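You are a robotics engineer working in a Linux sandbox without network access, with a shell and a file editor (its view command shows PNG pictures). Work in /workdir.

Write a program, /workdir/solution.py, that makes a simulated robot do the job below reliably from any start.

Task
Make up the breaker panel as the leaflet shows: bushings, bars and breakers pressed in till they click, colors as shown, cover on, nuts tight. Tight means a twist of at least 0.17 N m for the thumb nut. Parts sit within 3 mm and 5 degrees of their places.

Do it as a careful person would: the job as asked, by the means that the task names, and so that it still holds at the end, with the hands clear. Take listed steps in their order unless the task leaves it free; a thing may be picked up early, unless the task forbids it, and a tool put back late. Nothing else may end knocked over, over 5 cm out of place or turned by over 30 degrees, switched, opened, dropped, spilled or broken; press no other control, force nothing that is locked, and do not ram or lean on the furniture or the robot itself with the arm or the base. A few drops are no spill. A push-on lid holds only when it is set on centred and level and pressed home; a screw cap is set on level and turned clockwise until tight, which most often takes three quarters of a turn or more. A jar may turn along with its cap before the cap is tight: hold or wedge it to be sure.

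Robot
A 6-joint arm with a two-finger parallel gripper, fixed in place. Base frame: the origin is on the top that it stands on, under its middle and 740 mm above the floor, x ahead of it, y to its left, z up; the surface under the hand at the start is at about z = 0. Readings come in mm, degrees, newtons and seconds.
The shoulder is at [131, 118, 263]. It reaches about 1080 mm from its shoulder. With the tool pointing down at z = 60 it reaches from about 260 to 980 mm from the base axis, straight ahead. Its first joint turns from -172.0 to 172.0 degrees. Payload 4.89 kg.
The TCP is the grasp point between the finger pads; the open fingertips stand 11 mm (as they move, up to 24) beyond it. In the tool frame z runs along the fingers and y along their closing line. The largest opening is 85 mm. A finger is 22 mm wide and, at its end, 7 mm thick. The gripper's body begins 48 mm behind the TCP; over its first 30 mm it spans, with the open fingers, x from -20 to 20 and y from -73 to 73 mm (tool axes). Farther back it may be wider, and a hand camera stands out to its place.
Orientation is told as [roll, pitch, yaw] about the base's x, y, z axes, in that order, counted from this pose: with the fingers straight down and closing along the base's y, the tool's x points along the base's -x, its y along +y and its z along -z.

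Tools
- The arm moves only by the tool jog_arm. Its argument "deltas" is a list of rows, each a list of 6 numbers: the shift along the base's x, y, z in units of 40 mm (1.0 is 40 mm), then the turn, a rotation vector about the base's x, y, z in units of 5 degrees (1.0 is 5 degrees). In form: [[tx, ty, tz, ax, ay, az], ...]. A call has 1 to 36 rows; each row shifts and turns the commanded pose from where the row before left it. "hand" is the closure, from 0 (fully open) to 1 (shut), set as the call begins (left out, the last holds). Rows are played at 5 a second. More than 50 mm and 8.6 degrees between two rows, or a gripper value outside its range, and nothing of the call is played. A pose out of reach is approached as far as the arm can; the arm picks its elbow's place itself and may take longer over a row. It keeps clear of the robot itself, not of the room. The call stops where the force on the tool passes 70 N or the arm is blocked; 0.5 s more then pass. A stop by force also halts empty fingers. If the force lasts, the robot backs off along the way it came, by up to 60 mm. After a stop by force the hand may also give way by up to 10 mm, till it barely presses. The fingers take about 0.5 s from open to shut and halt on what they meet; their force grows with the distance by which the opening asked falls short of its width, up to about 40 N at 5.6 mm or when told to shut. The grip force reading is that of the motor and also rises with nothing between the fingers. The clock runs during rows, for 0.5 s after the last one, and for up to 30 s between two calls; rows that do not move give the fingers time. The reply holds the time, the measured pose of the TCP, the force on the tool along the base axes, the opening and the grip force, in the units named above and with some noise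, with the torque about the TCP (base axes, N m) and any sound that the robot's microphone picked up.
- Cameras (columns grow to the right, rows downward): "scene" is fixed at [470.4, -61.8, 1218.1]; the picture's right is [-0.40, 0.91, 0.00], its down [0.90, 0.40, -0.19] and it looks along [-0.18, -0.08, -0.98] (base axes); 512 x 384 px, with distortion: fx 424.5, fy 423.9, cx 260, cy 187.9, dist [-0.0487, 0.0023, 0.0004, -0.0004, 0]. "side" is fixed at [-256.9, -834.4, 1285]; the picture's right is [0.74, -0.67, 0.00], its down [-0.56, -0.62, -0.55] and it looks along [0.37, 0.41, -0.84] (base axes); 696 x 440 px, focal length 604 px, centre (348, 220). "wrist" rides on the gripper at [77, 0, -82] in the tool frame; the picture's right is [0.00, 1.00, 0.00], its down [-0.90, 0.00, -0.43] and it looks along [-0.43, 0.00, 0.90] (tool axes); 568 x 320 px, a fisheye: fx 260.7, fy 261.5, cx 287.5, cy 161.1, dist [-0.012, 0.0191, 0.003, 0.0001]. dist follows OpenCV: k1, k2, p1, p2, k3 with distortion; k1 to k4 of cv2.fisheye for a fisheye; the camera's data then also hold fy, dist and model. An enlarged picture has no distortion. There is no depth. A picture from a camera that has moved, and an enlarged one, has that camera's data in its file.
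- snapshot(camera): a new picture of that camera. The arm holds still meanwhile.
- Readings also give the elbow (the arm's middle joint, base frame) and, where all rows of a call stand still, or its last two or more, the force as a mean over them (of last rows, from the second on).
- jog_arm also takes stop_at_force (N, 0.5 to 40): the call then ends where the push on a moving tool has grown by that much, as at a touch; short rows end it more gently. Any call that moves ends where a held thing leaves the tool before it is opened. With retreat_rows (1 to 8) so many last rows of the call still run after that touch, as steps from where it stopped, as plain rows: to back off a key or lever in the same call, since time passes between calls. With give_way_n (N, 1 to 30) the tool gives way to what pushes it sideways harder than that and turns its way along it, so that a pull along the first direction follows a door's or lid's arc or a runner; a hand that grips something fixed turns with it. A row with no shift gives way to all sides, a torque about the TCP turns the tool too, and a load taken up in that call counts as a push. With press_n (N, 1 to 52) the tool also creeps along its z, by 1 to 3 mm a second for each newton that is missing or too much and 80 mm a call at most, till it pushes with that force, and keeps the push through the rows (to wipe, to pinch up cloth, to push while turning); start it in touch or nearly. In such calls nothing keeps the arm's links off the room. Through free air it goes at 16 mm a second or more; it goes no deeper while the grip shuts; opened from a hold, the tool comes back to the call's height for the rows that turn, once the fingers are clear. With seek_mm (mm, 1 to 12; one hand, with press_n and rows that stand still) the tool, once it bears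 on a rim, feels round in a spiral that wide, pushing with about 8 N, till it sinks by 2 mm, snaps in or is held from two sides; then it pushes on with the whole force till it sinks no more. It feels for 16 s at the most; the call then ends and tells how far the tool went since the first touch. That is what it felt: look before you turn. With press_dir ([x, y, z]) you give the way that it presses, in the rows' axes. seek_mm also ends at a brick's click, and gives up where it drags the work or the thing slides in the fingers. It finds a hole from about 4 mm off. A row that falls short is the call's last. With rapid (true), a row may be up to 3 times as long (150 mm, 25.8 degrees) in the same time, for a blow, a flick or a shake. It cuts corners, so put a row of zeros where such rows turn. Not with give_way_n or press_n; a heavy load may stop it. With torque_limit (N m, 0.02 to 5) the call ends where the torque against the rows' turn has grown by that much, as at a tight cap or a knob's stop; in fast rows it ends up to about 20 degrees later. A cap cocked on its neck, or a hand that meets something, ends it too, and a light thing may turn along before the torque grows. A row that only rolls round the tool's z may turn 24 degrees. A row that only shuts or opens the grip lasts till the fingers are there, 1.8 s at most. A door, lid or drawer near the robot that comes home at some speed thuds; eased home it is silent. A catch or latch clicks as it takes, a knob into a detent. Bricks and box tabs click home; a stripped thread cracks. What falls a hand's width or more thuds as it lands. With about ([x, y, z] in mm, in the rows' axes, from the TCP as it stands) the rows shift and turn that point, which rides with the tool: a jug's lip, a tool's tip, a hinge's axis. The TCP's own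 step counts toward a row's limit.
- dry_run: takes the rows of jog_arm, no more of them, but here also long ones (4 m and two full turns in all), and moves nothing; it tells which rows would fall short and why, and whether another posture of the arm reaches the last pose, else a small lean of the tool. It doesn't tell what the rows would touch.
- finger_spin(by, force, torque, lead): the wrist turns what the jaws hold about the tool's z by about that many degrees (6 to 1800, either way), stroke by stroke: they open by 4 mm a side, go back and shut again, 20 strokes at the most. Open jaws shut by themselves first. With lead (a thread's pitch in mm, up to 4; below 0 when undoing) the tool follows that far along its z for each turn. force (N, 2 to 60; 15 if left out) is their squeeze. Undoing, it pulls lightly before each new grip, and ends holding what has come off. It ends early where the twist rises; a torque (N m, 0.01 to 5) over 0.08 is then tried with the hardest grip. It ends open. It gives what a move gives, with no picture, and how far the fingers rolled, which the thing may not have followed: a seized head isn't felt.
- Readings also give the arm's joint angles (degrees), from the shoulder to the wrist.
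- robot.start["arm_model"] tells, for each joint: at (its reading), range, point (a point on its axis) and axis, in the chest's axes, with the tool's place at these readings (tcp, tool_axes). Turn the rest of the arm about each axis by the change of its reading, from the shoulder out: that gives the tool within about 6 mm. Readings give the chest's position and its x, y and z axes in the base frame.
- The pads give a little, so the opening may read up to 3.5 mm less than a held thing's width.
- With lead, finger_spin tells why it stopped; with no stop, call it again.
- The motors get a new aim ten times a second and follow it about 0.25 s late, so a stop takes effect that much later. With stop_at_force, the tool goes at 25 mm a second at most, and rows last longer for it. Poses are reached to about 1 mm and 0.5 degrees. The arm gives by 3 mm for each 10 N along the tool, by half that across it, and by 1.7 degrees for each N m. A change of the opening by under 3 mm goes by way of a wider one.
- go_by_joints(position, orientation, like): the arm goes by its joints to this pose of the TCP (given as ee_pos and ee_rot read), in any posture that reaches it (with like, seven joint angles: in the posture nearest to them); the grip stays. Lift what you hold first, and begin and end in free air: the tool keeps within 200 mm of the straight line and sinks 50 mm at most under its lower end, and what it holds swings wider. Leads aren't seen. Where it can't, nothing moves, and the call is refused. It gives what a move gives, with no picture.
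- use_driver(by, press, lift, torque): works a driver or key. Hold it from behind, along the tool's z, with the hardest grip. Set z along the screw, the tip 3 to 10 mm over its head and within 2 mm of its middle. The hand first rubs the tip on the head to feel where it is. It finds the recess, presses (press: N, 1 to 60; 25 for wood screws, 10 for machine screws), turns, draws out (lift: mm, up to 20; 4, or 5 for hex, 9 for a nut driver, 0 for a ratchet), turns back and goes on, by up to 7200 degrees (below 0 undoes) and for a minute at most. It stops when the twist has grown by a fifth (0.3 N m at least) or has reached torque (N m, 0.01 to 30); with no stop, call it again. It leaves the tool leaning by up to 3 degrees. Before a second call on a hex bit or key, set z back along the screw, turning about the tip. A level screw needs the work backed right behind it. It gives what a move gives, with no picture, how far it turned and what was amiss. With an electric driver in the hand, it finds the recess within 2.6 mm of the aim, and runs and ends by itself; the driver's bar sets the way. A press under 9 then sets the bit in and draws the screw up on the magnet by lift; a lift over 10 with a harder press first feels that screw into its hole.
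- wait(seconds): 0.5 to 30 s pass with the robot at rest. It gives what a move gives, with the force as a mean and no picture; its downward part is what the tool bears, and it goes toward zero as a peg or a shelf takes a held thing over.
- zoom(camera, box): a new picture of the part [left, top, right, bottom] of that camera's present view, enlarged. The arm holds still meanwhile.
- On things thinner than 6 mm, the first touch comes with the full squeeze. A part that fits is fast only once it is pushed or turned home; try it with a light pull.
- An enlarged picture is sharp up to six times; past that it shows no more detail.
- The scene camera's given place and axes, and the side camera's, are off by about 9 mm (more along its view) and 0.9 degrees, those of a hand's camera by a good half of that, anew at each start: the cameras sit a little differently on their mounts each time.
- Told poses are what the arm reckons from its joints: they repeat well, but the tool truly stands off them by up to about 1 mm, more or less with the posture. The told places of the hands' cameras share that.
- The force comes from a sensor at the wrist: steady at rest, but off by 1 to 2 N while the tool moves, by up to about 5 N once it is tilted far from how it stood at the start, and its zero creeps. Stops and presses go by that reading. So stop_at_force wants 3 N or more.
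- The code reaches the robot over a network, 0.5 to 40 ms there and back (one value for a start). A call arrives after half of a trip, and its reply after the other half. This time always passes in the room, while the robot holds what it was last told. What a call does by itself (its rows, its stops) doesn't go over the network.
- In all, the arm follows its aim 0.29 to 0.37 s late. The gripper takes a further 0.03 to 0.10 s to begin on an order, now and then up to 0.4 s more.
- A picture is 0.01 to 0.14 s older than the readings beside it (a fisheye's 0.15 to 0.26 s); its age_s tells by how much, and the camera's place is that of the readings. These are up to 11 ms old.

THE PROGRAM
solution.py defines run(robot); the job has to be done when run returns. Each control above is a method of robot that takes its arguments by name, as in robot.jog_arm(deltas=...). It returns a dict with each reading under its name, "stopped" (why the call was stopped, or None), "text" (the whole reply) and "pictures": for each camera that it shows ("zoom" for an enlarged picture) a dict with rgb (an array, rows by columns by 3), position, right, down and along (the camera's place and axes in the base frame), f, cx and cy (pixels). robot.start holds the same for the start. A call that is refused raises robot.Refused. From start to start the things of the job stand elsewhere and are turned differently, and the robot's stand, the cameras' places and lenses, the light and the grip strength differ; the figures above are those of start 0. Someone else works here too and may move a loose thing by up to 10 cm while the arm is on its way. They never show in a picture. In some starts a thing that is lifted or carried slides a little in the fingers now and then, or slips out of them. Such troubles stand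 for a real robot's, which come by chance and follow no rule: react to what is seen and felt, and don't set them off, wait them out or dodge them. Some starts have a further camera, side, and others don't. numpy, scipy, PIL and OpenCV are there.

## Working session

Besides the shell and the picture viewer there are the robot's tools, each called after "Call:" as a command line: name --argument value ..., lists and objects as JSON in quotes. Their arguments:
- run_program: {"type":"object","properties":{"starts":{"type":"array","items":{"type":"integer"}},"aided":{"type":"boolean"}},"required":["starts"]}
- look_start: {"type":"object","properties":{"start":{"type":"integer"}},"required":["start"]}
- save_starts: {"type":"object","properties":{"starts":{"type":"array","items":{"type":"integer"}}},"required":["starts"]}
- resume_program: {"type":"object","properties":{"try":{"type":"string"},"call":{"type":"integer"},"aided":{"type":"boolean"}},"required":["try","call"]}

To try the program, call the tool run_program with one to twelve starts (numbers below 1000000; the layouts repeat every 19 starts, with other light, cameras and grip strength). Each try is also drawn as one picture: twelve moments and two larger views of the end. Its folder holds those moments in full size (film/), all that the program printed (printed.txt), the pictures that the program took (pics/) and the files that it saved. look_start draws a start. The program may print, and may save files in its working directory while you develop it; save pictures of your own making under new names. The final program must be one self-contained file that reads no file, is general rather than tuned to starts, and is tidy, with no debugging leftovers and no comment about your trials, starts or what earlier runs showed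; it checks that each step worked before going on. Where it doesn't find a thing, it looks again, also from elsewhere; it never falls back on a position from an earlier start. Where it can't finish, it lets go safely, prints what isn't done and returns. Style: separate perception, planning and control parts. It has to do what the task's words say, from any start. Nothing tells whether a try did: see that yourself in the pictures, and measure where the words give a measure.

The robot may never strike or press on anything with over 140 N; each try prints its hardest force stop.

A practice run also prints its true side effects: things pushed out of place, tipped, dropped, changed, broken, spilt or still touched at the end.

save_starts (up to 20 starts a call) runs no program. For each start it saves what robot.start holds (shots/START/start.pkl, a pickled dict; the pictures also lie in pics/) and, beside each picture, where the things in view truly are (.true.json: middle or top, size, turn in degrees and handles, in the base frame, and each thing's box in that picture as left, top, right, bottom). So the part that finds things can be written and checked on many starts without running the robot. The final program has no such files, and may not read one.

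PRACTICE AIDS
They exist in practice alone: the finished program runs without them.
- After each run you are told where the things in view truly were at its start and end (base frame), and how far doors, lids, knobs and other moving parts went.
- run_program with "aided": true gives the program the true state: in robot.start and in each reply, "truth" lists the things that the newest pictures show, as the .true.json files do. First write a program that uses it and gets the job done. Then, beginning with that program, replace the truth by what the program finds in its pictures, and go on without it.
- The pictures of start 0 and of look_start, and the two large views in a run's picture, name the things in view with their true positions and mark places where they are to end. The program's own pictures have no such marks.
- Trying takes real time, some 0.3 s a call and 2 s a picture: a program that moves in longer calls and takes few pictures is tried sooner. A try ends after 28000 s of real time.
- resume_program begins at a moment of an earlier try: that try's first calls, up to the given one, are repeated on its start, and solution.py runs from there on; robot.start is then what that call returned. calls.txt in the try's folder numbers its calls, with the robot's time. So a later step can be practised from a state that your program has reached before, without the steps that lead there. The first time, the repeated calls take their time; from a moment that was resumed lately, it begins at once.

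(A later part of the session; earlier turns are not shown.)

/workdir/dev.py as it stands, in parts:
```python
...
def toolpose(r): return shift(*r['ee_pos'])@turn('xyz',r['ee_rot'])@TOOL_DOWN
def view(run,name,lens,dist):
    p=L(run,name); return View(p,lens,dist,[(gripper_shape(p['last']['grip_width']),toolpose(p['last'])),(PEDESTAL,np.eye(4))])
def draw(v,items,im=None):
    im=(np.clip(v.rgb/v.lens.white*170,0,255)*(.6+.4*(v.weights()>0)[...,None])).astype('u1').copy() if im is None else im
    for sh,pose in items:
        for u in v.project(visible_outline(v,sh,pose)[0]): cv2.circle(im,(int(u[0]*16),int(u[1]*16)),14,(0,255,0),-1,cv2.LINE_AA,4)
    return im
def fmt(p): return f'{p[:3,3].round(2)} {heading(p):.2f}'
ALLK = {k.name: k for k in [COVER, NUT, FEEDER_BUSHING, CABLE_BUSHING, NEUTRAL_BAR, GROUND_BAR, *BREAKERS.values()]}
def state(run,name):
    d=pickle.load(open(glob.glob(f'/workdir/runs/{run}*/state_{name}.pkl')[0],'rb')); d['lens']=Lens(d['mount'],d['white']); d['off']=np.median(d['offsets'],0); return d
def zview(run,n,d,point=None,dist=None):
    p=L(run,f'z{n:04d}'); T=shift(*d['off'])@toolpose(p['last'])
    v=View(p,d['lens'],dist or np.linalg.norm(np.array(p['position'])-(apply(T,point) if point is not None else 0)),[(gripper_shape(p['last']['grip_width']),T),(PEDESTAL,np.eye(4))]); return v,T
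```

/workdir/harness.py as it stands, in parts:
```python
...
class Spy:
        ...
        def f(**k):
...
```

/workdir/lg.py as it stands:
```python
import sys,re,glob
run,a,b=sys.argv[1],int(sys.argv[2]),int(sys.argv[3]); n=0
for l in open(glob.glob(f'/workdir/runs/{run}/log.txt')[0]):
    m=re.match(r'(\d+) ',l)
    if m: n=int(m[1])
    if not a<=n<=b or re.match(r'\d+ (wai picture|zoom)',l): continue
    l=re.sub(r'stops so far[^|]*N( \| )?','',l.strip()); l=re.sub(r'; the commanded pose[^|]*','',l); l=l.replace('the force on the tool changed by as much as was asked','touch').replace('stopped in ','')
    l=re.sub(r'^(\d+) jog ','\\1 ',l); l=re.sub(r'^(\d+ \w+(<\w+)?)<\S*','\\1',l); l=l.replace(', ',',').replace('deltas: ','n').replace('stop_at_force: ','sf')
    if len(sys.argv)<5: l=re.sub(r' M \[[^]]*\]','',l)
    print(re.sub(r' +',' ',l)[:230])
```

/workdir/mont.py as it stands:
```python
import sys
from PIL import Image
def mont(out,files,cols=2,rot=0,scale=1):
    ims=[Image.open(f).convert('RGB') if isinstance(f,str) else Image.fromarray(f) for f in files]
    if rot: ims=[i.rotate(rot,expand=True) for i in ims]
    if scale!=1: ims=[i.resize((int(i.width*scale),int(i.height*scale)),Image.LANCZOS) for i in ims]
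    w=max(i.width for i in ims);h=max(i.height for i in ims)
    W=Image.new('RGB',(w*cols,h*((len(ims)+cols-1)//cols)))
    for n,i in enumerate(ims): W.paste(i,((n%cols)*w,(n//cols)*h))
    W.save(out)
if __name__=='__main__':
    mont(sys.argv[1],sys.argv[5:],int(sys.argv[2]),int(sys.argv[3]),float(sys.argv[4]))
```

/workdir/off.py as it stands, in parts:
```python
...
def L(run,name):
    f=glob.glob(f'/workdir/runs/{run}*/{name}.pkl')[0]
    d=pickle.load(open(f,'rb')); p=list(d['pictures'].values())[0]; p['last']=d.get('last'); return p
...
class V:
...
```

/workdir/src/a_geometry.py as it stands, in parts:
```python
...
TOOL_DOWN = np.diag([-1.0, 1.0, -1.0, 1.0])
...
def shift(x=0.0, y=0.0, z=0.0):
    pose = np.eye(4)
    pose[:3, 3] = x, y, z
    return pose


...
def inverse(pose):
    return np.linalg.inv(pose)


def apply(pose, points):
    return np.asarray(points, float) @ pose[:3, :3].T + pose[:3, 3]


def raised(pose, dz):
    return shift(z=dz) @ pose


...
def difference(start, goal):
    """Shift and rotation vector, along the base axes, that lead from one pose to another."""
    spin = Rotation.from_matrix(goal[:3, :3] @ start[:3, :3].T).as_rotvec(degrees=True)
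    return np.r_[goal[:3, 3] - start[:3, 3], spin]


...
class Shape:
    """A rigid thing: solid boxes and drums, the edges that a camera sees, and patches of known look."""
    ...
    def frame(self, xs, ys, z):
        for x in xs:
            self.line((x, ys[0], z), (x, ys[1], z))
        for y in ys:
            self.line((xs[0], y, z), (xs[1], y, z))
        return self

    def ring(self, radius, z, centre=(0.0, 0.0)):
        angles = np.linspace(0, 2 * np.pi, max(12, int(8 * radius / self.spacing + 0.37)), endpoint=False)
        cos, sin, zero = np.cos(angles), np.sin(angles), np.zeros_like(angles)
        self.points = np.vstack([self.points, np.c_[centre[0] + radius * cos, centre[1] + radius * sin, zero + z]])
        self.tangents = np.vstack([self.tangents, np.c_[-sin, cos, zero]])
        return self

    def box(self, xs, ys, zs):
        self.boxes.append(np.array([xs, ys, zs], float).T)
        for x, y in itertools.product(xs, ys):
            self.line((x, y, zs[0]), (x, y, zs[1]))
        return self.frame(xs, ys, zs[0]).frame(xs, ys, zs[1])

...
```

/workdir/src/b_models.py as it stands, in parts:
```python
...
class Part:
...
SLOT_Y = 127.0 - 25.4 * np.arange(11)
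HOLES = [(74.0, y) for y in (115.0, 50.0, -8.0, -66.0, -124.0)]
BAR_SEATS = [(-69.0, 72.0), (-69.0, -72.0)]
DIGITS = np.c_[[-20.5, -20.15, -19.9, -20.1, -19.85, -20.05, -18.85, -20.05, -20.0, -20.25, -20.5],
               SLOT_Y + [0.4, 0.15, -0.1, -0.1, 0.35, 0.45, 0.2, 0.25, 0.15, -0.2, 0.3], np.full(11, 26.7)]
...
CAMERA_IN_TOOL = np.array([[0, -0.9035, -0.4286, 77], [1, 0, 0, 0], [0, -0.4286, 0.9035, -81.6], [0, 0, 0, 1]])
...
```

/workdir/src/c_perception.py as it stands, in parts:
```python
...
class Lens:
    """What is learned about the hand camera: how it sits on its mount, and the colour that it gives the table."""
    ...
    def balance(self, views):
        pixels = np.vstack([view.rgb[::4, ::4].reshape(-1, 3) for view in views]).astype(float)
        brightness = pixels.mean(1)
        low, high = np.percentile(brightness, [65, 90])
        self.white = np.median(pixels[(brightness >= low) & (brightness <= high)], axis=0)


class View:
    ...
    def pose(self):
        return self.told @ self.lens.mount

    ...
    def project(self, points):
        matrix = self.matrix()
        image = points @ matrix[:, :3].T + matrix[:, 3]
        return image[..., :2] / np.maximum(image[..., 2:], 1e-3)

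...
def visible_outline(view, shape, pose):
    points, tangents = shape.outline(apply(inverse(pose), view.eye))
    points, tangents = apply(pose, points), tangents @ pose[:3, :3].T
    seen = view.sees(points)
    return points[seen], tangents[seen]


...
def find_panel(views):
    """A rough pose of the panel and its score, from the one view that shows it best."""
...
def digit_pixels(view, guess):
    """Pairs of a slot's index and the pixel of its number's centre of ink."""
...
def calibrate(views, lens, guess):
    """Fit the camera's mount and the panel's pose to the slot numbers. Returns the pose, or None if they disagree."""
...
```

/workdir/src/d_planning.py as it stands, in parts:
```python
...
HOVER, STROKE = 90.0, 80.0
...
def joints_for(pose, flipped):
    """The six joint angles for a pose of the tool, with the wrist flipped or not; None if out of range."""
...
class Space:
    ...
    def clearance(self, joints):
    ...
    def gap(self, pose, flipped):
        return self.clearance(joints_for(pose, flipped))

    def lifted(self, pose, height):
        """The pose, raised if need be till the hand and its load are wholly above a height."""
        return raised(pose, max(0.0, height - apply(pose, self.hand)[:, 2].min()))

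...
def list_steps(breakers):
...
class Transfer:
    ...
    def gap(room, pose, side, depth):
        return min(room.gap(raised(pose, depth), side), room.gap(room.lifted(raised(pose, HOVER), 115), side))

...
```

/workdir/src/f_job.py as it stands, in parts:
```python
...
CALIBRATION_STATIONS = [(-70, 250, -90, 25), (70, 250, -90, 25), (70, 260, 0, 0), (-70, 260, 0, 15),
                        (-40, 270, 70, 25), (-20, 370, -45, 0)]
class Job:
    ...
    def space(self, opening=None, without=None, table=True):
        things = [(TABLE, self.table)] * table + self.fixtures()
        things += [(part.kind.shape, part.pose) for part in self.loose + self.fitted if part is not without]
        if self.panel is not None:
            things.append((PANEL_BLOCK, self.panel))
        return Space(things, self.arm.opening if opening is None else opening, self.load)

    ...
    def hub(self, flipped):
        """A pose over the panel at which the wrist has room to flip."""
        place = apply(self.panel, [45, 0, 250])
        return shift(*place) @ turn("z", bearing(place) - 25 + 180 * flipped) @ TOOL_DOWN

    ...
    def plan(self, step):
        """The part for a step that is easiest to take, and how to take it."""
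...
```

```bash
cd /workdir; for s in 3 4 6 8; do echo "== $s"; python lg.py 022_start$s 0 999 | grep "passed its limit" | cut -c1-190; done; python lg.py 022_start6 208 232 m;  python lg.py 022_start8 222 238 m; cat finemodel.py
```

```text
== 3
247 set_opening<fit_bar {n2,hand: 0.84} t441 [228.2,-260.5,62.6] [-5.3,1.5,-90.0] F [0.5,0.75,4.04] w 14.0 row 2: the force on the tool passed its limit at 70 N (the readings are from after 
== 4
218 set_opening<fit_bar {n2,hand: 0.84} t410 [227.7,-261.0,63.3] [-5.5,-0.3,-90.3] F [0.91,0.57,3.23] w 14.0 row 2: the force on the tool passed its limit at 70 N (the readings are from afte
== 6
223 touch<fit_bar {n6,sf4} t416 [228.2,-263.6,64.4] [-5.7,-0.6,-90.4] F [-0.7,-0.8,-0.5] w 9.4 row 6: the force on the tool passed its limit at 70 N (the readings are from after the stop)
224 press<fit_bar {n5,press_n: 6,seek_mm: 2.5} t417 [227.6,-263.5,61.7] [-5.7,-0.2,-90.5] F [2.4,8.0,23.4] w 9.4 row 1: the force on the tool passed its limit at 70 N (the readings are from 
== 8
230 touch<fit_bar {n7,sf4} t416 [228.9,-260.7,61.6] [-5.3,-0.2,-89.9] F [0.2,0.6,0.5] w 8.9 row 7: the force on the tool passed its limit at 70 N (the readings are from after the stop)
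231 set_opening<fit_bar {n2,hand: 0.84} t417 [228.6,-260.7,62.2] [-5.8,-0.1,-90.1] F [1.62,1.56,4.84] w 13.9 row 2: the force on the tool passed its limit at 70 N (the readings are from afte
208 set_opening<pick {n2,hand: 1.0} t394 [121.9,-555.8,41.4] [0.1,0.0,-126.2] F [0.24,0.04,0.58] M [-0.06,0.03,0.01] w 9.0
209 set_opening<pick {n2,hand: 0.85} t396 [121.9,-555.7,41.4] [0.1,0.0,-126.2] F [0.36,0.23,0.41] M [-0.08,0.06,0.01] w 12.9
210 touch<pick {n5,sf4} t397 [121.0,-556.6,36.4] [-0.3,0.1,-126.6] F [0.2,0.4,2.9] M [-0.06,0.0,0.0] w 12.9
211 set_opening<pick {n2,hand: 1.0} t398 [121.0,-556.7,36.8] [-0.2,0.0,-126.6] F [0.39,0.94,4.38] M [-0.12,0.0,0.0] w 9.0
IN HAND ground bar [-2.63 -0.61 1.95 1.32 -2.04 0.33]
214 travel<bring {n17} t404 [225.5,-262.0,144.3] [-0.4,0.0,-90.4] F [0.2,0.3,1.0] M [-0.08,0.02,0.0] w 9.0
IN HAND ground bar [ 0.34 -0.1 0.05 -0. 0.63 0.12]
217 move<lower {n2} t406 [227.6,-262.5,144.3] [-5.3,-0.4,-89.9] F [-0.3,0.8,0.0] M [-0.15,-0.05,0.01] w 9.0
218 touch<lower {n21,sf7} t411 [227.3,-262.4,67.7] [-5.0,-0.1,-90.3] F [0.0,0.2,0.9] M [-0.05,-0.02,-0.01] w 9.0
219 settle<lower {n1} t412 [227.3,-262.4,67.6] [-5.0,-0.1,-90.3] F [0.1,0.1,0.9] M [-0.04,0.0,0.0] w 9.0
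220 settle<lower {n1} t412 [227.4,-262.7,68.2] [-5.2,0.3,-90.3] F [0.1,0.1,0.2] M [-0.04,0.0,0.0] w 9.0
221 settle<lower {n1} t413 [228.6,-263.0,68.2] [-5.2,0.3,-90.3] F [0.1,0.4,0.1] M [-0.09,-0.01,-0.01] w 9.0
222 settle<lower {n1} t414 [228.0,-261.7,67.8] [-5.0,-0.1,-90.3] F [0.6,0.4,0.2] M [-0.08,0.08,0.0] w 9.0
223 touch<fit_bar {n6,sf4} t416 [228.2,-263.6,64.4] [-5.7,-0.6,-90.4] F [-0.7,-0.8,-0.5] M [0.05,-0.08,0.0] w 9.4 row 6: the force on the tool passed its limit at 70 N (the readings are from after the stop)
224 press<fit_bar {n5,press_n: 6,seek_mm: 2.5} t417 [227.6,-263.5,61.7] [-5.7,-0.2,-90.5] F [2.4,8.0,23.4] M [-0.2,0.54,-0.12] w 9.4 row 1: the force on the tool passed its limit at 70 N (the readings are from after the stop)
225 set_opening<fit_bar {n2,hand: 0.84} t418 [228.0,-262.7,62.5] [-6.0,-0.1,-90.7] F [2.48,1.67,3.84] M [-0.17,0.2,-0.07] w 14.0 
226 move<fit_bar {n4} t420 [226.5,-262.0,81.2] [-4.7,-0.2,-90.2] F [0.2,0.6,0.8] M [-0.11,0.01,0.0] w 14.4 
227 set_opening<fit_bar {n2,hand: 1.0} t421 [226.5,-262.0,81.2] [-4.7,-0.2,-90.2] F [0.13,0.59,0.57] M [-0.11,0.03,0.0] w 0.0 
228 touch<click_in {n9,sf12} t423 [227.4,-262.2,67.4] [-5.2,0.0,-90.2] F [-0.1,0.4,1.5] M [-0.08,-0.06,0.01] w 0.0 heard: snap | row 9: touch
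229 set_opening<let_go {n2,hand: 0.92} t424 [227.4,-262.2,67.4] [-5.2,0.0,-90.2] F [-0.27,0.29,1.24] M [-0.04,-0.06,-0.01] w 8.2 
230 touch<let_go {n17,sf12} t428 [227.5,-261.7,129.6] [-5.2,0.0,-90.2] F [-0.1,0.5,-0.3] M [-0.09,-0.02,-0.01] w 8.2 
231 travel {n15,hand: 0.01} t432 [297.0,-190.3,267.8] [0.0,17.5,0.1] F [-0.1,0.9,0.5] M [-0.16,-0.03,0.05] w 84.2 
222 set_opening<pick {n2,hand: 1.0} t401 [201.0,-585.3,36.3] [-0.1,-0.1,-91.9] F [-0.25,0.83,3.13] M [-0.01,-0.04,0.04] w 8.9
IN HAND ground bar [-2.61 -0.7 1.3 1.08 0.22 -0.04]
225 travel<bring {n18} t406 [225.0,-261.5,144.0] [-0.1,0.3,-89.9] F [0.2,-0.1,-0.4] M [0.02,0.01,0.03] w 8.9
IN HAND ground bar [ 0.32 0.04 0.11 0.36 -0.62 0.15]
228 move<lower {n2} t408 [228.0,-260.7,143.8] [-4.9,-0.5,-89.5] F [-0.4,0.5,-0.7] M [-0.07,-0.06,0.03] w 8.9
229 touch<lower {n21,sf7} t413 [228.3,-260.6,67.9] [-4.8,0.1,-89.5] F [0.2,0.2,0.1] M [-0.03,0.03,0.03] w 8.9
230 touch<fit_bar {n7,sf4} t416 [228.9,-260.7,61.6] [-5.3,-0.2,-89.9] F [0.2,0.6,0.5] M [-0.11,-0.04,0.03] w 8.9 row 7: the force on the tool passed its limit at 70 N (the readings are from after the stop)
231 set_opening<fit_bar {n2,hand: 0.84} t417 [228.6,-260.7,62.2] [-5.8,-0.1,-90.1] F [1.62,1.56,4.84] M [-0.01,0.01,0.03] w 13.9 row 2: the force on the tool passed its limit at 70 N (the readings are from after the stop)
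232 move<fit_bar {n4} t419 [227.5,-261.3,81.2] [-5.1,-0.2,-89.6] F [0.0,0.2,-0.2] M [-0.03,0.0,0.02] w 13.9 
233 set_opening<fit_bar {n2,hand: 1.0} t420 [227.4,-261.2,81.1] [-4.8,-0.2,-89.5] F [0.42,0.36,-0.18] M [-0.07,0.05,0.03] w 0.0 
234 touch<click_in {n9,sf12} t422 [227.6,-261.2,67.2] [-5.3,0.0,-89.6] F [-0.1,0.1,0.4] M [-0.05,-0.03,0.01] w 0.0 heard: snap | row 9: touch
235 set_opening<let_go {n2,hand: 0.92} t424 [227.6,-261.2,67.2] [-5.3,-0.1,-89.6] F [-0.15,0.01,0.23] M [0.06,0.02,0.01] w 7.9 
236 touch<let_go {n17,sf12} t428 [227.6,-261.5,129.7] [-5.3,0.0,-89.6] F [0.4,0.3,-0.6] M [-0.04,0.06,0.02] w 7.9 
237 travel {n15,hand: 0.01} t431 [297.6,-189.0,267.6] [0.1,17.2,-0.2] F [-0.9,0.2,-0.4] M [-0.03,-0.11,0.02] w 85.1 
from dev import *
P=shift(294,-190.5)
for fl in (0,1):
    T=shift(400,-100,100)@turn('zyx',[30,10,-5])@TOOL_DOWN; q=joints_for(T,fl); print(q,apart(posture(q)[0],T))
def fine(w):
    tip=fingertip_reach(w); prof=[(0,0),(7,0),(7,6),(13.5,6),(13.5,36),(17,36.8),(20.8,39),(23.5,40.5),(27.3,42.3),(32.5,47.3),(37.4,50.7),(68-w/2,tip+62),(68-w/2,tip+85)]
    pts=[]
    for (a,h),(b,k) in zip(prof,prof[1:]):
        for s in np.linspace(0,1,12):
            l,hh=a+s*(b-a),h+s*(k-h); hw=14 if hh>=36 else 11 if l<=7 else 7.5
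            for x in (-hw,0,hw):
                for sg in (-1,1): pts.append((x,sg*(w/2+l),tip-hh))
    g=gripper_shape(w).points
    return np.vstack([pts,g[g[:,2]<-70],CAMERA_HOUSING.points])
thick=Shape().box((-150,-95),(-220,220),(0,82)).box((109,160),(-220,220),(0,82)).box((-150,160),(163,220),(0,82)).box((-150,160),(-220,-163),(0,82))
for s in PANEL_SOLIDS[5:]: thick.box(*s)
if __name__=='__main__':
  for hi,(hx,hy) in enumerate(HOLES):
    k=FEEDER_BUSHING if hi==0 else CABLE_BUSHING
    sp=Space([(thick,P)],k.grip_width+7); sp.hand=fine(k.grip_width+7)
    for lean in (0,10,15,20,25,30):
        R=[]
        for sg in ((1,-1) if lean else (1,)):
            for yaw in range(-180,180,5):
                T=P@shift(hx,hy,12)@grip(k,yaw,sg*lean); q=joints_for(T,False)
                if q is not None and joints_for(raised(T,110),False) is not None: R.append((round(min(sp.distances(apply(raised(T,dz),sp.hand)).min() for dz in (0,6,15)),1),yaw,sg*lean,q[[2,5]].round().tolist()))
        R.sort(reverse=True); print(hi,R[:4])
        if R[0][0]>8: break
```

```bash
cd /workdir; cat > t5.py <<'E'
from dev import *
ims=[]
for s in (9,11):
    run=f'022_start{s}'; ns=[int(f[-8:-4]) for f in sorted(glob.glob(f'runs/{run}/z*.pkl'))]; print(ns)
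    lens=Lens(); V={n:view(run,f'z{n:04d}',lens,520) for n in ns}
    log=open(f'runs/{run}/log.txt').read().split('\n'); who={int(l.split()[0]):l for l in log if l}
    last=[n for n in ns if n+2 not in ns]; sv=[V[n] for n in last[:8]]; lens.balance(sv); sc,P=find_panel(sv); print(s,sc,fmt(P),lens.white)
    cl=[view(run,f'z{n:04d}',lens,c[1]) for n,c in zip(last[8:],CALIBRATION_STATIONS)]
    for v in cl:
        dp=digit_pixels(v,P); print(len(dp),end=' '); im=draw(v,[])
        for i,u in dp: cv2.circle(im,(int(u[0]),int(u[1])),3,(0,255,0),-1)
        ims.append(im)
    print(calibrate(cl,lens,P), lens.mount[:3,3])
mont('v/a.png',ims,4,0,0.6)
E
python t5.py
```

```text
[4, 7, 10, 13, 15, 17, 20, 23, 25, 27, 30, 32, 34, 37, 39, 41, 44, 47, 50, 53, 56, 59]
9 0.9155632853507996 [ 294.46 -188.51    0.  ] 3.00 [130. 135. 131.]
7 10 8 7 10 11 None [-5.67 -5.63 17.76]
[4, 7, 10, 13, 16, 19, 22, 25, 28, 31, 34, 37, 40, 43]
11 0.9903623461723328 [ 296.05 -188.2     0.  ] 0.00 [133. 140. 150.]
7 10 8 8 11 11 None [-2.07 -5.72  7.3 ]
```

View /workdir/v/a.png

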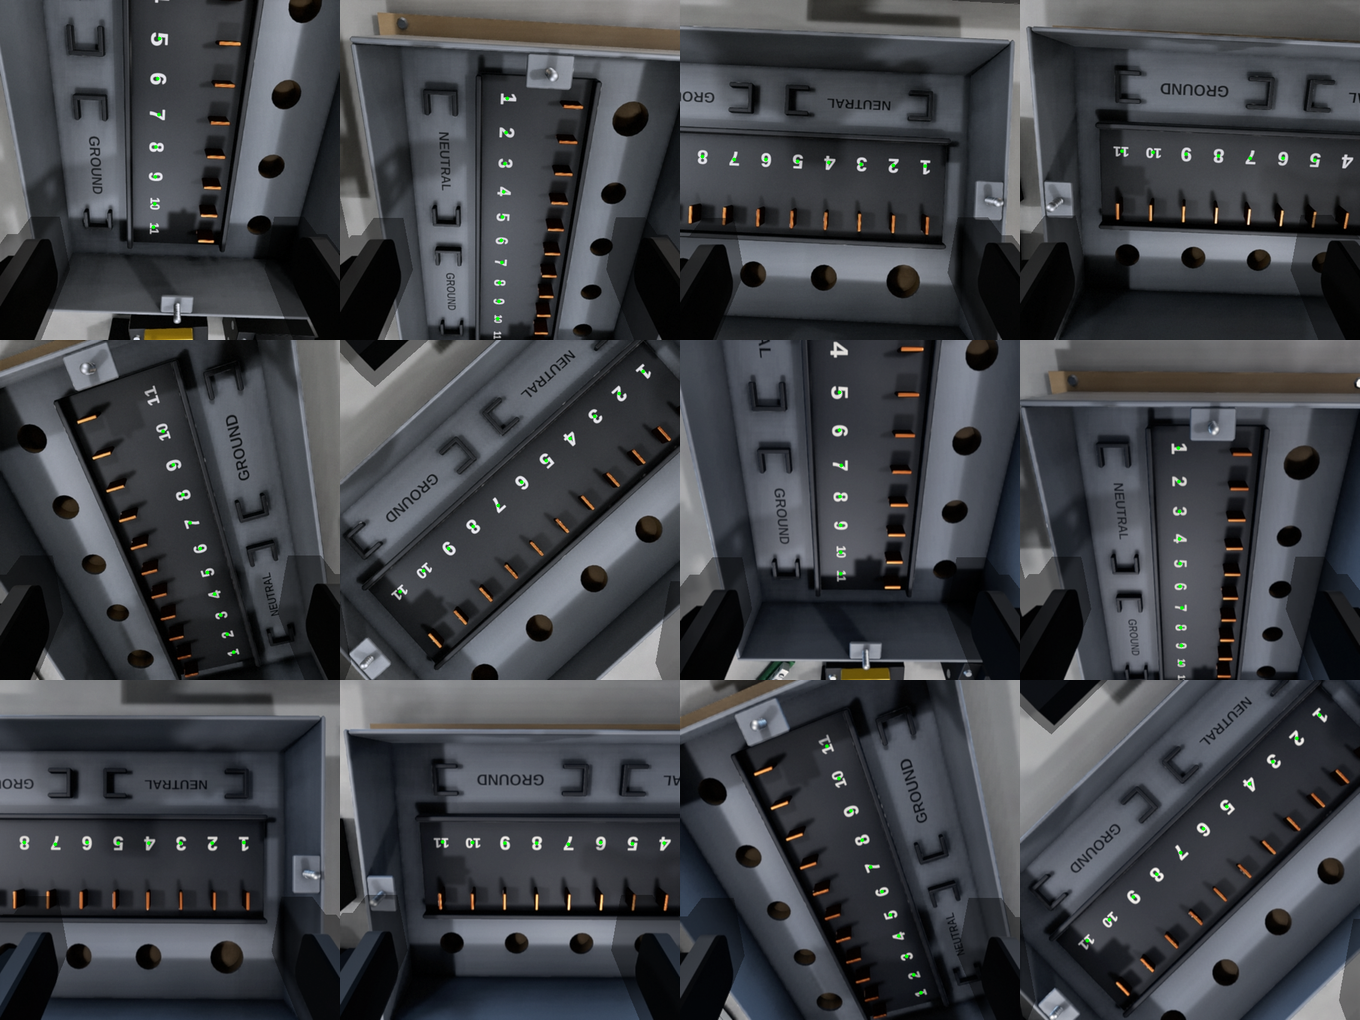

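```bash
cd /workdir; cat > t5.py <<'E'
from dev import *
for s in (9,11,5):
    run=f'022_start{s}'; ns=[int(f[-8:-4]) for f in sorted(glob.glob(f'runs/{run}/z*.pkl'))]
    lens=Lens(); V={n:view(run,f'z{n:04d}',lens,520) for n in ns}
    last=[n for n in ns if n+2 not in ns]; sv=[V[n] for n in last[:8]]; lens.balance(sv); sc,P=find_panel(sv); print(s,sc,fmt(P),lens.white)
    cl=[view(run,f'z{n:04d}',lens,c[1]) for n,c in zip(last[8:],CALIBRATION_STATIONS)]
    for v,n in zip(cl,last[8:]):
        dp=digit_pixels(v,P); p=L(run,f'z{n:04d}')
        e=np.array([(v.project(apply(shift(294,-190,0),DIGITS[i]))-u)/v.pixels_per_mm for i,u in dp]); print([i for i,u in dp],e.mean(0),e.std(0),difference(toolpose(p['last'])@CAMERA_IN_TOOL,v.told),p['age_s'])
E
python t5.py; python lg.py 022_start9 1 20 | cut -c1-150
```

```text
9 0.9155632853507996 [ 294.46 -188.51    0.  ] 3.00 [130. 135. 131.]
[3, 4, 5, 6, 7, 8, 9] [ -1.48 -25.21] [0.73 2.1 ] [ 0.38  0.59 -0.2  -0.08 -0.11 -0.  ] 0.224
[0, 1, 2, 3, 4, 5, 6, 7, 8, 9] [-2.18 -2.05] [0.06 2.53] [ 0.45  0.91 -0.04 -0.06 -0.11 -0.02] 0.25
[0, 1, 2, 3, 4, 5, 6, 7] [-1.54 -1.77] [2.95 0.24] [ 0.44  1.02  0.06  0.06 -0.2  -0.06] 0.252
[3, 4, 5, 6, 7, 8, 9] [21.47 -0.56] [2.64 0.66] [ 0.56  1.02  0.03  0.06 -0.18 -0.03] 0.231
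[1, 2, 3, 4, 5, 6, 7, 8, 9, 10] [ -8.96 -24.44] [0.7  2.45] [ 0.15  1.31  0.16  0.16 -0.11 -0.08] 0.246
[0, 1, 2, 3, 4, 5, 6, 7, 8, 9, 10] [-3.78  0.04] [1.69 2.15] [ 0.5   1.04  0.02  0.01 -0.14 -0.08] 0.226
11 0.9903623461723328 [ 296.05 -188.2     0.  ] 0.00 [133. 140. 150.]
[3, 4, 5, 6, 7, 8, 9] [ -3.97 -30.93] [0.98 3.73] [ 0.65  0.23 -0.1  -0.16 -0.   -0.  ] 0.197
[0, 1, 2, 3, 4, 5, 6, 7, 8, 9] [-2.86 -6.13] [0.4  1.02] [ 0.75  0.03 -0.2  -0.14 -0.02  0.01] 0.188
[0, 1, 2, 3, 4, 5, 6, 7] [-2.42 -5.73] [1.95 0.2 ] [ 0.67  0.3   0.1  -0.05 -0.04  0.06] 0.207
[2, 3, 4, 5, 6, 7, 8, 9] [20.5  -6.62] [1.94 0.74] [ 1.    0.35  0.14  0.04 -0.04 -0.  ] 0.195
[0, 1, 2, 3, 4, 5, 6, 7, 8, 9, 10] [-3.16 -7.31] [0.19 0.97] [ 0.55  0.48 -0.14  0.13 -0.05  0.05] 0.2
[0, 1, 2, 3, 4, 5, 6, 7, 8, 9, 10] [-4.69 -5.07] [1.48 1.03] [ 1.09  0.42  0.06 -0.08 -0.01  0.  ] 0.198
5 0.992751955986023 [ 295.6  -193.73    0.  ] 0.00 [168. 171. 167.]
[3, 4, 5, 6, 7, 8, 9] [  2.18 -26.94] [0.83 6.78] [-0.6   0.74  0.27 -0.01 -0.    0.03] 0.189
[0, 1, 2, 3, 4, 5, 6, 7, 8, 9, 10] [3.06 1.44] [0.15 1.36] [-1.04  0.56 -0.3  -0.09 -0.08 -0.01] 0.203
[0, 1, 2, 3, 4, 5, 6, 7] [1.02 0.42] [1.79 0.26] [-0.67  0.88  0.08  0.06 -0.1   0.06] 0.204
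[2, 3, 4, 5, 6, 7, 8, 9] [28.63 -0.24] [2.14 0.71] [-0.66  0.56  0.12  0.03 -0.15  0.07] 0.184
[0, 1, 2, 3, 4, 5, 6, 7, 8, 9, 10] [ 2.6 -1. ] [0.89 1.81] [-0.75  0.88 -0.    0.18 -0.1   0.  ] 0.188
[0, 1, 2, 3, 4, 5, 6, 7, 8, 9, 10] [ 3.31 -0.76] [1.23 1.72] [-0.78  0.69 -0.08 -0.05 -0.15  0.05] 0.207
1 move {n2} t1 [400.9,-365.7,400.1] [0.0,0.0,0.0] F [0.2,-0.6,-0.6] w 85.3
2 travel<look {n14,hand: 0.01} t4 [151.1,-341.1,414.6] [0.2,22.4,-74.9] F [1.4,-1.4,-0.4] w 85.3
5 travel<look {n8,hand: 0.01} t8 [163.9,-594.5,413.7] [-0.3,22.5,-79.9] F [0.6,-0.8,0.3] w 85.3
8 travel<look {n8,hand: 0.01} t11 [396.7,-501.0,415.2] [-0.1,22.3,-56.5] F [1.0,-1.0,0.0] w 85.3
11 travel<look {n10,hand: 0.01} t15 [355.9,-193.3,414.2] [0.1,22.2,-32.7] F [1.1,-1.6,-0.2] w 85.3
18 travel<look {n8,hand: 0.01} t20 [571.5,-320.6,414.7] [0.4,22.6,-32.1] F [0.6,-1.0,0.0] w 85.3
```

```bash
cd /workdir; cat > t5.py <<'E'
from dev import *
run='022_start8'; d=state(run,'ready'); P=d['panel']; ns=[int(f[-8:-4]) for f in sorted(glob.glob(f'runs/{run}/z*.pkl'))]; last=[n for n in ns if n+2 not in ns][8:14]
S=Shape(2.0)
for (x,y),r in zip(HOLES,(13.7,10.7,10.7,10.7,10.7)): S.ring(r,20,(x,y))
for (x,y),e in itertools.product(BAR_SEATS,(-1,1)):
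    S.box((x-11,x+11),sorted((y+e*55.5,y+e*58.5)),(20,30))
    for s in (-1,1): S.box(sorted((x+s*8.5,x+s*11)),sorted((y+e*42,y+e*55.5)),(20,30))
for s in (-1,1): S.box(sorted((s*39,s*43)),(-144,144),(20,35))
for y in SLOT_Y: S.box((17,31),(y-1,y+1),(27,41))
S.frame((-43,43),(-144,144),27)
ims=[]
for n in last[:4]:
    v,T=zview(run,n,d,dist=260); im=np.clip((v.rgb/v.lens.white)**.6*220,0,255).astype('u1'); c=v.project(apply(P,[[-50,0,25]]))[0].astype(int)
    big=cv2.resize(im,None,fx=3,fy=3,interpolation=cv2.INTER_CUBIC)
    for u in v.project(visible_outline(v,S,P)[0]): cv2.circle(big,(int((u[0]+.5)*48),int((u[1]+.5)*48)),16,(0,255,0),-1,cv2.LINE_AA,4)
    c=np.clip(c*3,330,1704-330); ims.append(big[c[1]-330:c[1]+330,c[0]-330:c[0]+330])
mont('v/a.png',ims,2,0,1)
E
python t5.py
```

```text
(no output)
```

View /workdir/v/a.png

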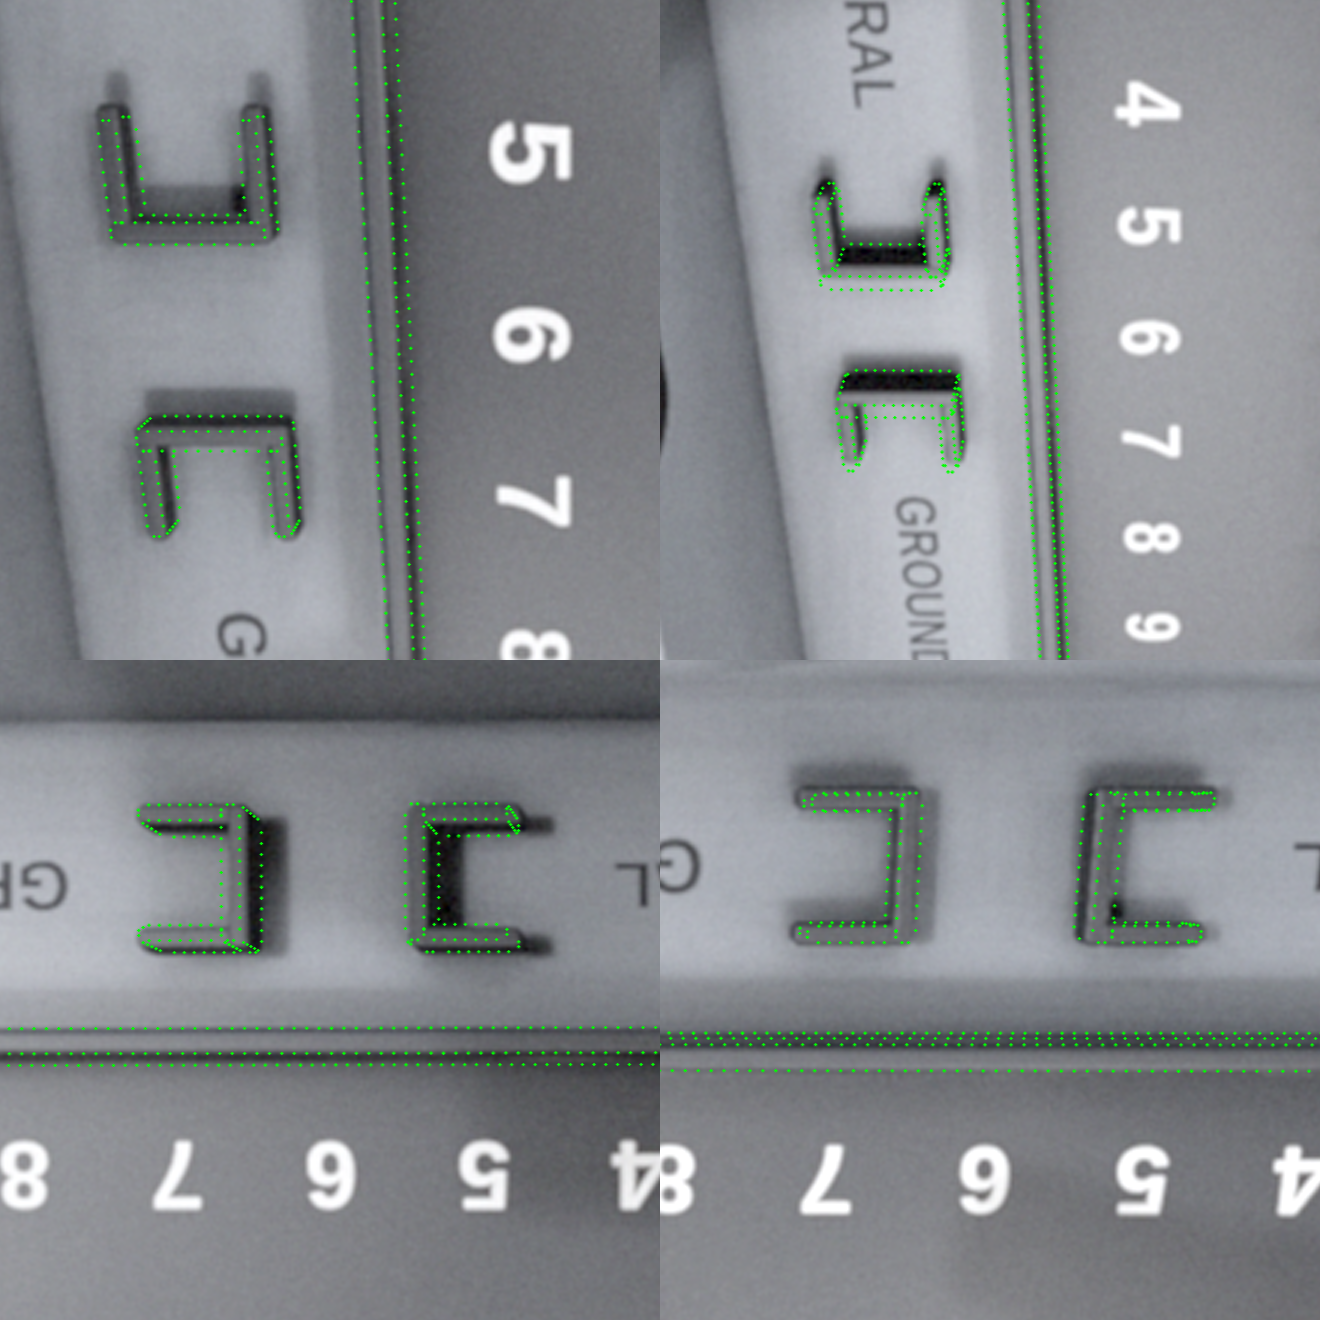

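```bash
cd /workdir; cat > t5.py <<'E'
from dev import *
ims=[]
for run,k in (('022_start0',2),('022_start12',1),('022_start4',1)):
    D=pickle.load(open(f'runs/{run}/drop{k}.pkl','rb')); d=state(run,f'drop{k}'); ns=[int(f[-8:-4]) for f in sorted(glob.glob(f'runs/{run}/z*.pkl'))]
    ns=[n for n in ns if n+2 not in ns and n<=d['call']][-5:]; print(run,ns)
    for n in (ns[0],ns[1],ns[3],ns[4]):
        v,T=zview(run,n,d,dist=260); ims.append(np.clip((v.rgb/v.lens.white)**.7*200,0,255).astype('u1'))
mont('v/a.png',ims,4,0,0.66)
E
python t5.py
```

```text
022_start0 [331, 334, 337, 340, 343]
022_start12 [214, 217, 220, 223, 226]
022_start4 [181, 184, 187, 190, 193]
```

View /workdir/v/a.png

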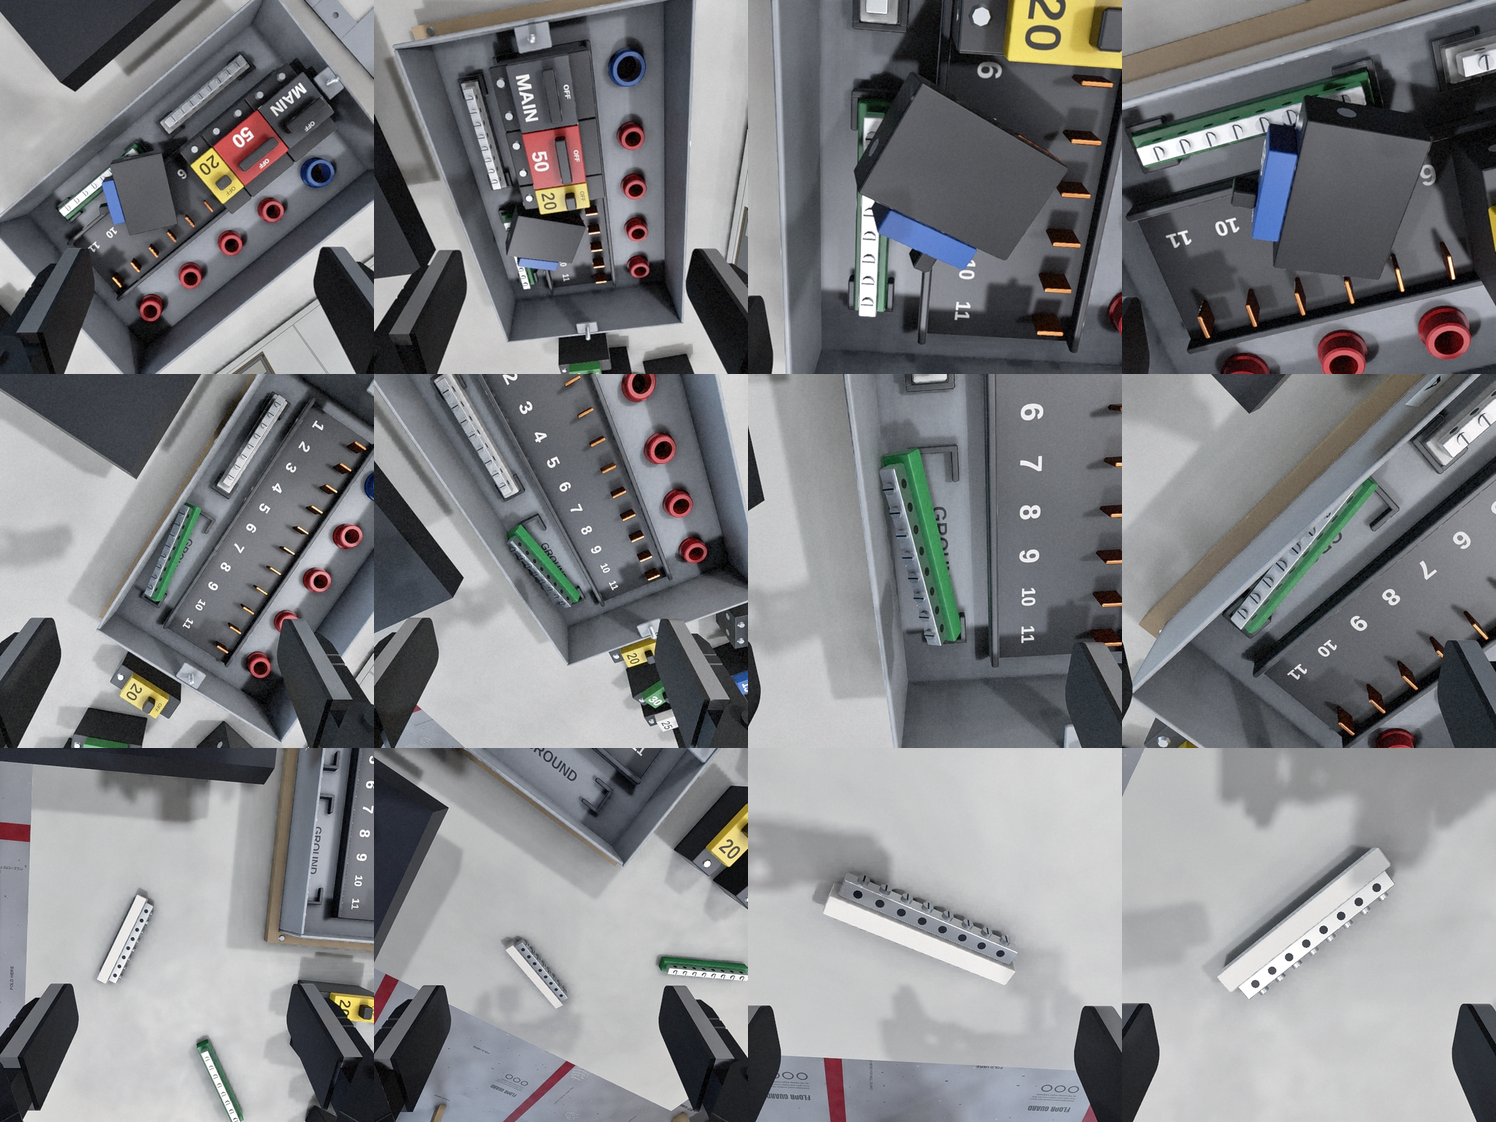

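```bash
cd /workdir; cat > t5.py <<'E'
from dev import *
from collections import Counter
class R: 
    start={'pictures':{'wrist':None}}
def mk(run,name,**rd):
    d=state(run,name); j=Job(R); j.panel,j.leaflet=d['panel'],d['leaflet']; j.steps=list_steps([ALLK[n] for n in d['order']])
    j.loose=[Part(ALLK[n],p,s) for n,p,s in d['loose']]; j.fitted=[Part(ALLK[n],p,s) for n,p,s in d['fitted']]; j.arm.reading=rd; return j,d
for s in (5,10):
    j,d=mk(f'022_start{s}','ready'); print(s,fmt(j.panel),d['mount'][:3,3],Counter(x.kind.name for x in j.steps)-Counter(p.kind.name for p in j.loose),[(p.kind.name[:6],round(p.score,2)) for p in j.loose if p.score<.6])
for s,name,i in ((5,'ready',0),(6,'s6',7),(10,'s6',7)):
    j,d=mk(f'022_start{s}',name,**{'joint angles':[0]*7,'grip_width':45}); st=j.steps[i]; part,T=j.plan(st); print(s,T.flipped,fmt(part.pose),fmt(T.place@TOOL_DOWN))
    if s==5: a,b=j.hub(True),raised(part.pose@T.grasp,HOVER); sp=j.space(85)
    else: j.loose.remove(part); j.load=(part.kind.shape,inverse(T.grasp)); sp=j.space(); a,b=part.pose@T.grasp,sp.lifted(T.place,110)
    for h in (95,125,155,190,230,280):
        e=[sp.lifted(p,h) for p in (a,b)]; f,l=(joints_for(p,T.flipped) for p in e)
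        print(h,f,l,None if f is None or l is None else [round(sp.clearance(f+k*(l-f))) for k in np.linspace(0,1,9)],[round(sp.gap(raised(p,dz),T.flipped)) for p in (a,b) for dz in (30,60,90)])
E
python t5.py
```

```text
5 [ 293.43 -189.03    1.06] 0.10 [ 1.17  2.78 -9.81] Counter({'blue breaker': 1}) [('neutra', 0.53)]
10 [ 293.26 -190.18    1.31] 0.04 [-3.    6.8   0.13] Counter({'blue breaker': 1}) []
5 True [499.98 277.06   1.06] 0.00 [360.23 -79.19  52.15] -142.90
95 [-57.63   8.89 110.07 -61.04 -90.     1.53] [   6.53   43.46   83.16  -62.52  -69.9  -115.09] [60, 60, 60, 53, 28, 0, 57, 56, 56] [-1, -1, -1, -1, -1, -1]
125 [-57.63   8.89 110.07 -61.04 -90.     1.53] [   6.53   42.67   82.88  -63.58  -69.9  -115.09] [60, 60, 60, 55, 32, 1, 60, 60, 60] [-1, -1, -1, -1, -1, -1]
155 [-57.63   8.89 110.07 -61.04 -90.     1.53] None None [-1, -1, -1, -1, -1, -1]
190 [-57.63   8.89 110.07 -61.04 -90.     1.53] None None [-1, -1, -1, -1, -1, -1]
230 [-57.63   8.89 110.07 -61.04 -90.     1.53] None None [-1, -1, -1, -1, -1, -1]
280 None None None [-1, -1, -1, -1, -1, -1]
6 True [ 425.3  -404.6     1.68] 8.34 [294.38 -74.85 104.96] -90.06
95 [ -62.15   40.57   75.55  -63.88  -90.   -160.49] [ -50.71    1.69  129.76  -48.54  -90.   -140.65] [30, 22, 30, 36, 39, 40, 38, 34, 14] [18, 23, 29, 40, 60, -1]
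125 None [ -50.71    0.02  128.61  -51.37  -90.   -140.65] None [18, 23, 29, 40, 60, -1]
155 None [ -50.71   -2.97  126.08  -56.89  -90.   -140.65] None [18, 23, 29, 40, 60, -1]
190 None [ -50.71   -5.83  122.76  -63.07  -90.   -140.65] None [18, 23, 29, 40, 60, -1]
230 None None None [18, 23, 29, 40, 60, -1]
280 None None None [18, 23, 29, 40, 60, -1]
10 True [ 416.07 -413.13    1.31] 17.74 [293.19 -73.23 105.53] -89.96
95 [ -62.9    36.09   81.58  -55.43  -91.14 -170.71] [ -45.01   -0.67  130.65  -45.05  -94.94 -135.26] [36, 22, 29, 35, 38, 39, 37, 33, 14] [22, 26, 35, 40, 60, 60]
125 [ -62.9    34.3    79.73  -59.06  -91.14 -170.71] [ -45.01   -2.31  129.44  -47.91  -94.94 -135.26] [54, 50, 56, 59, 60, 60, 56, 50, 26] [22, 26, 35, 40, 60, 60]
155 [ -62.9    32.75   77.56  -62.79  -91.14 -170.71] [ -45.01   -5.21  126.77  -53.47  -94.94 -135.26] [60, 60, 60, 60, 60, 60, 60, 60, 55] [22, 26, 35, 40, 60, 60]
190 None [ -45.01   -7.96  123.31  -59.68  -94.94 -135.26] None [22, 26, 35, 40, 60, 60]
230 None None None [22, 26, 35, 40, 60, 60]
280 None None None [22, 26, 35, 40, 60, 60]
```

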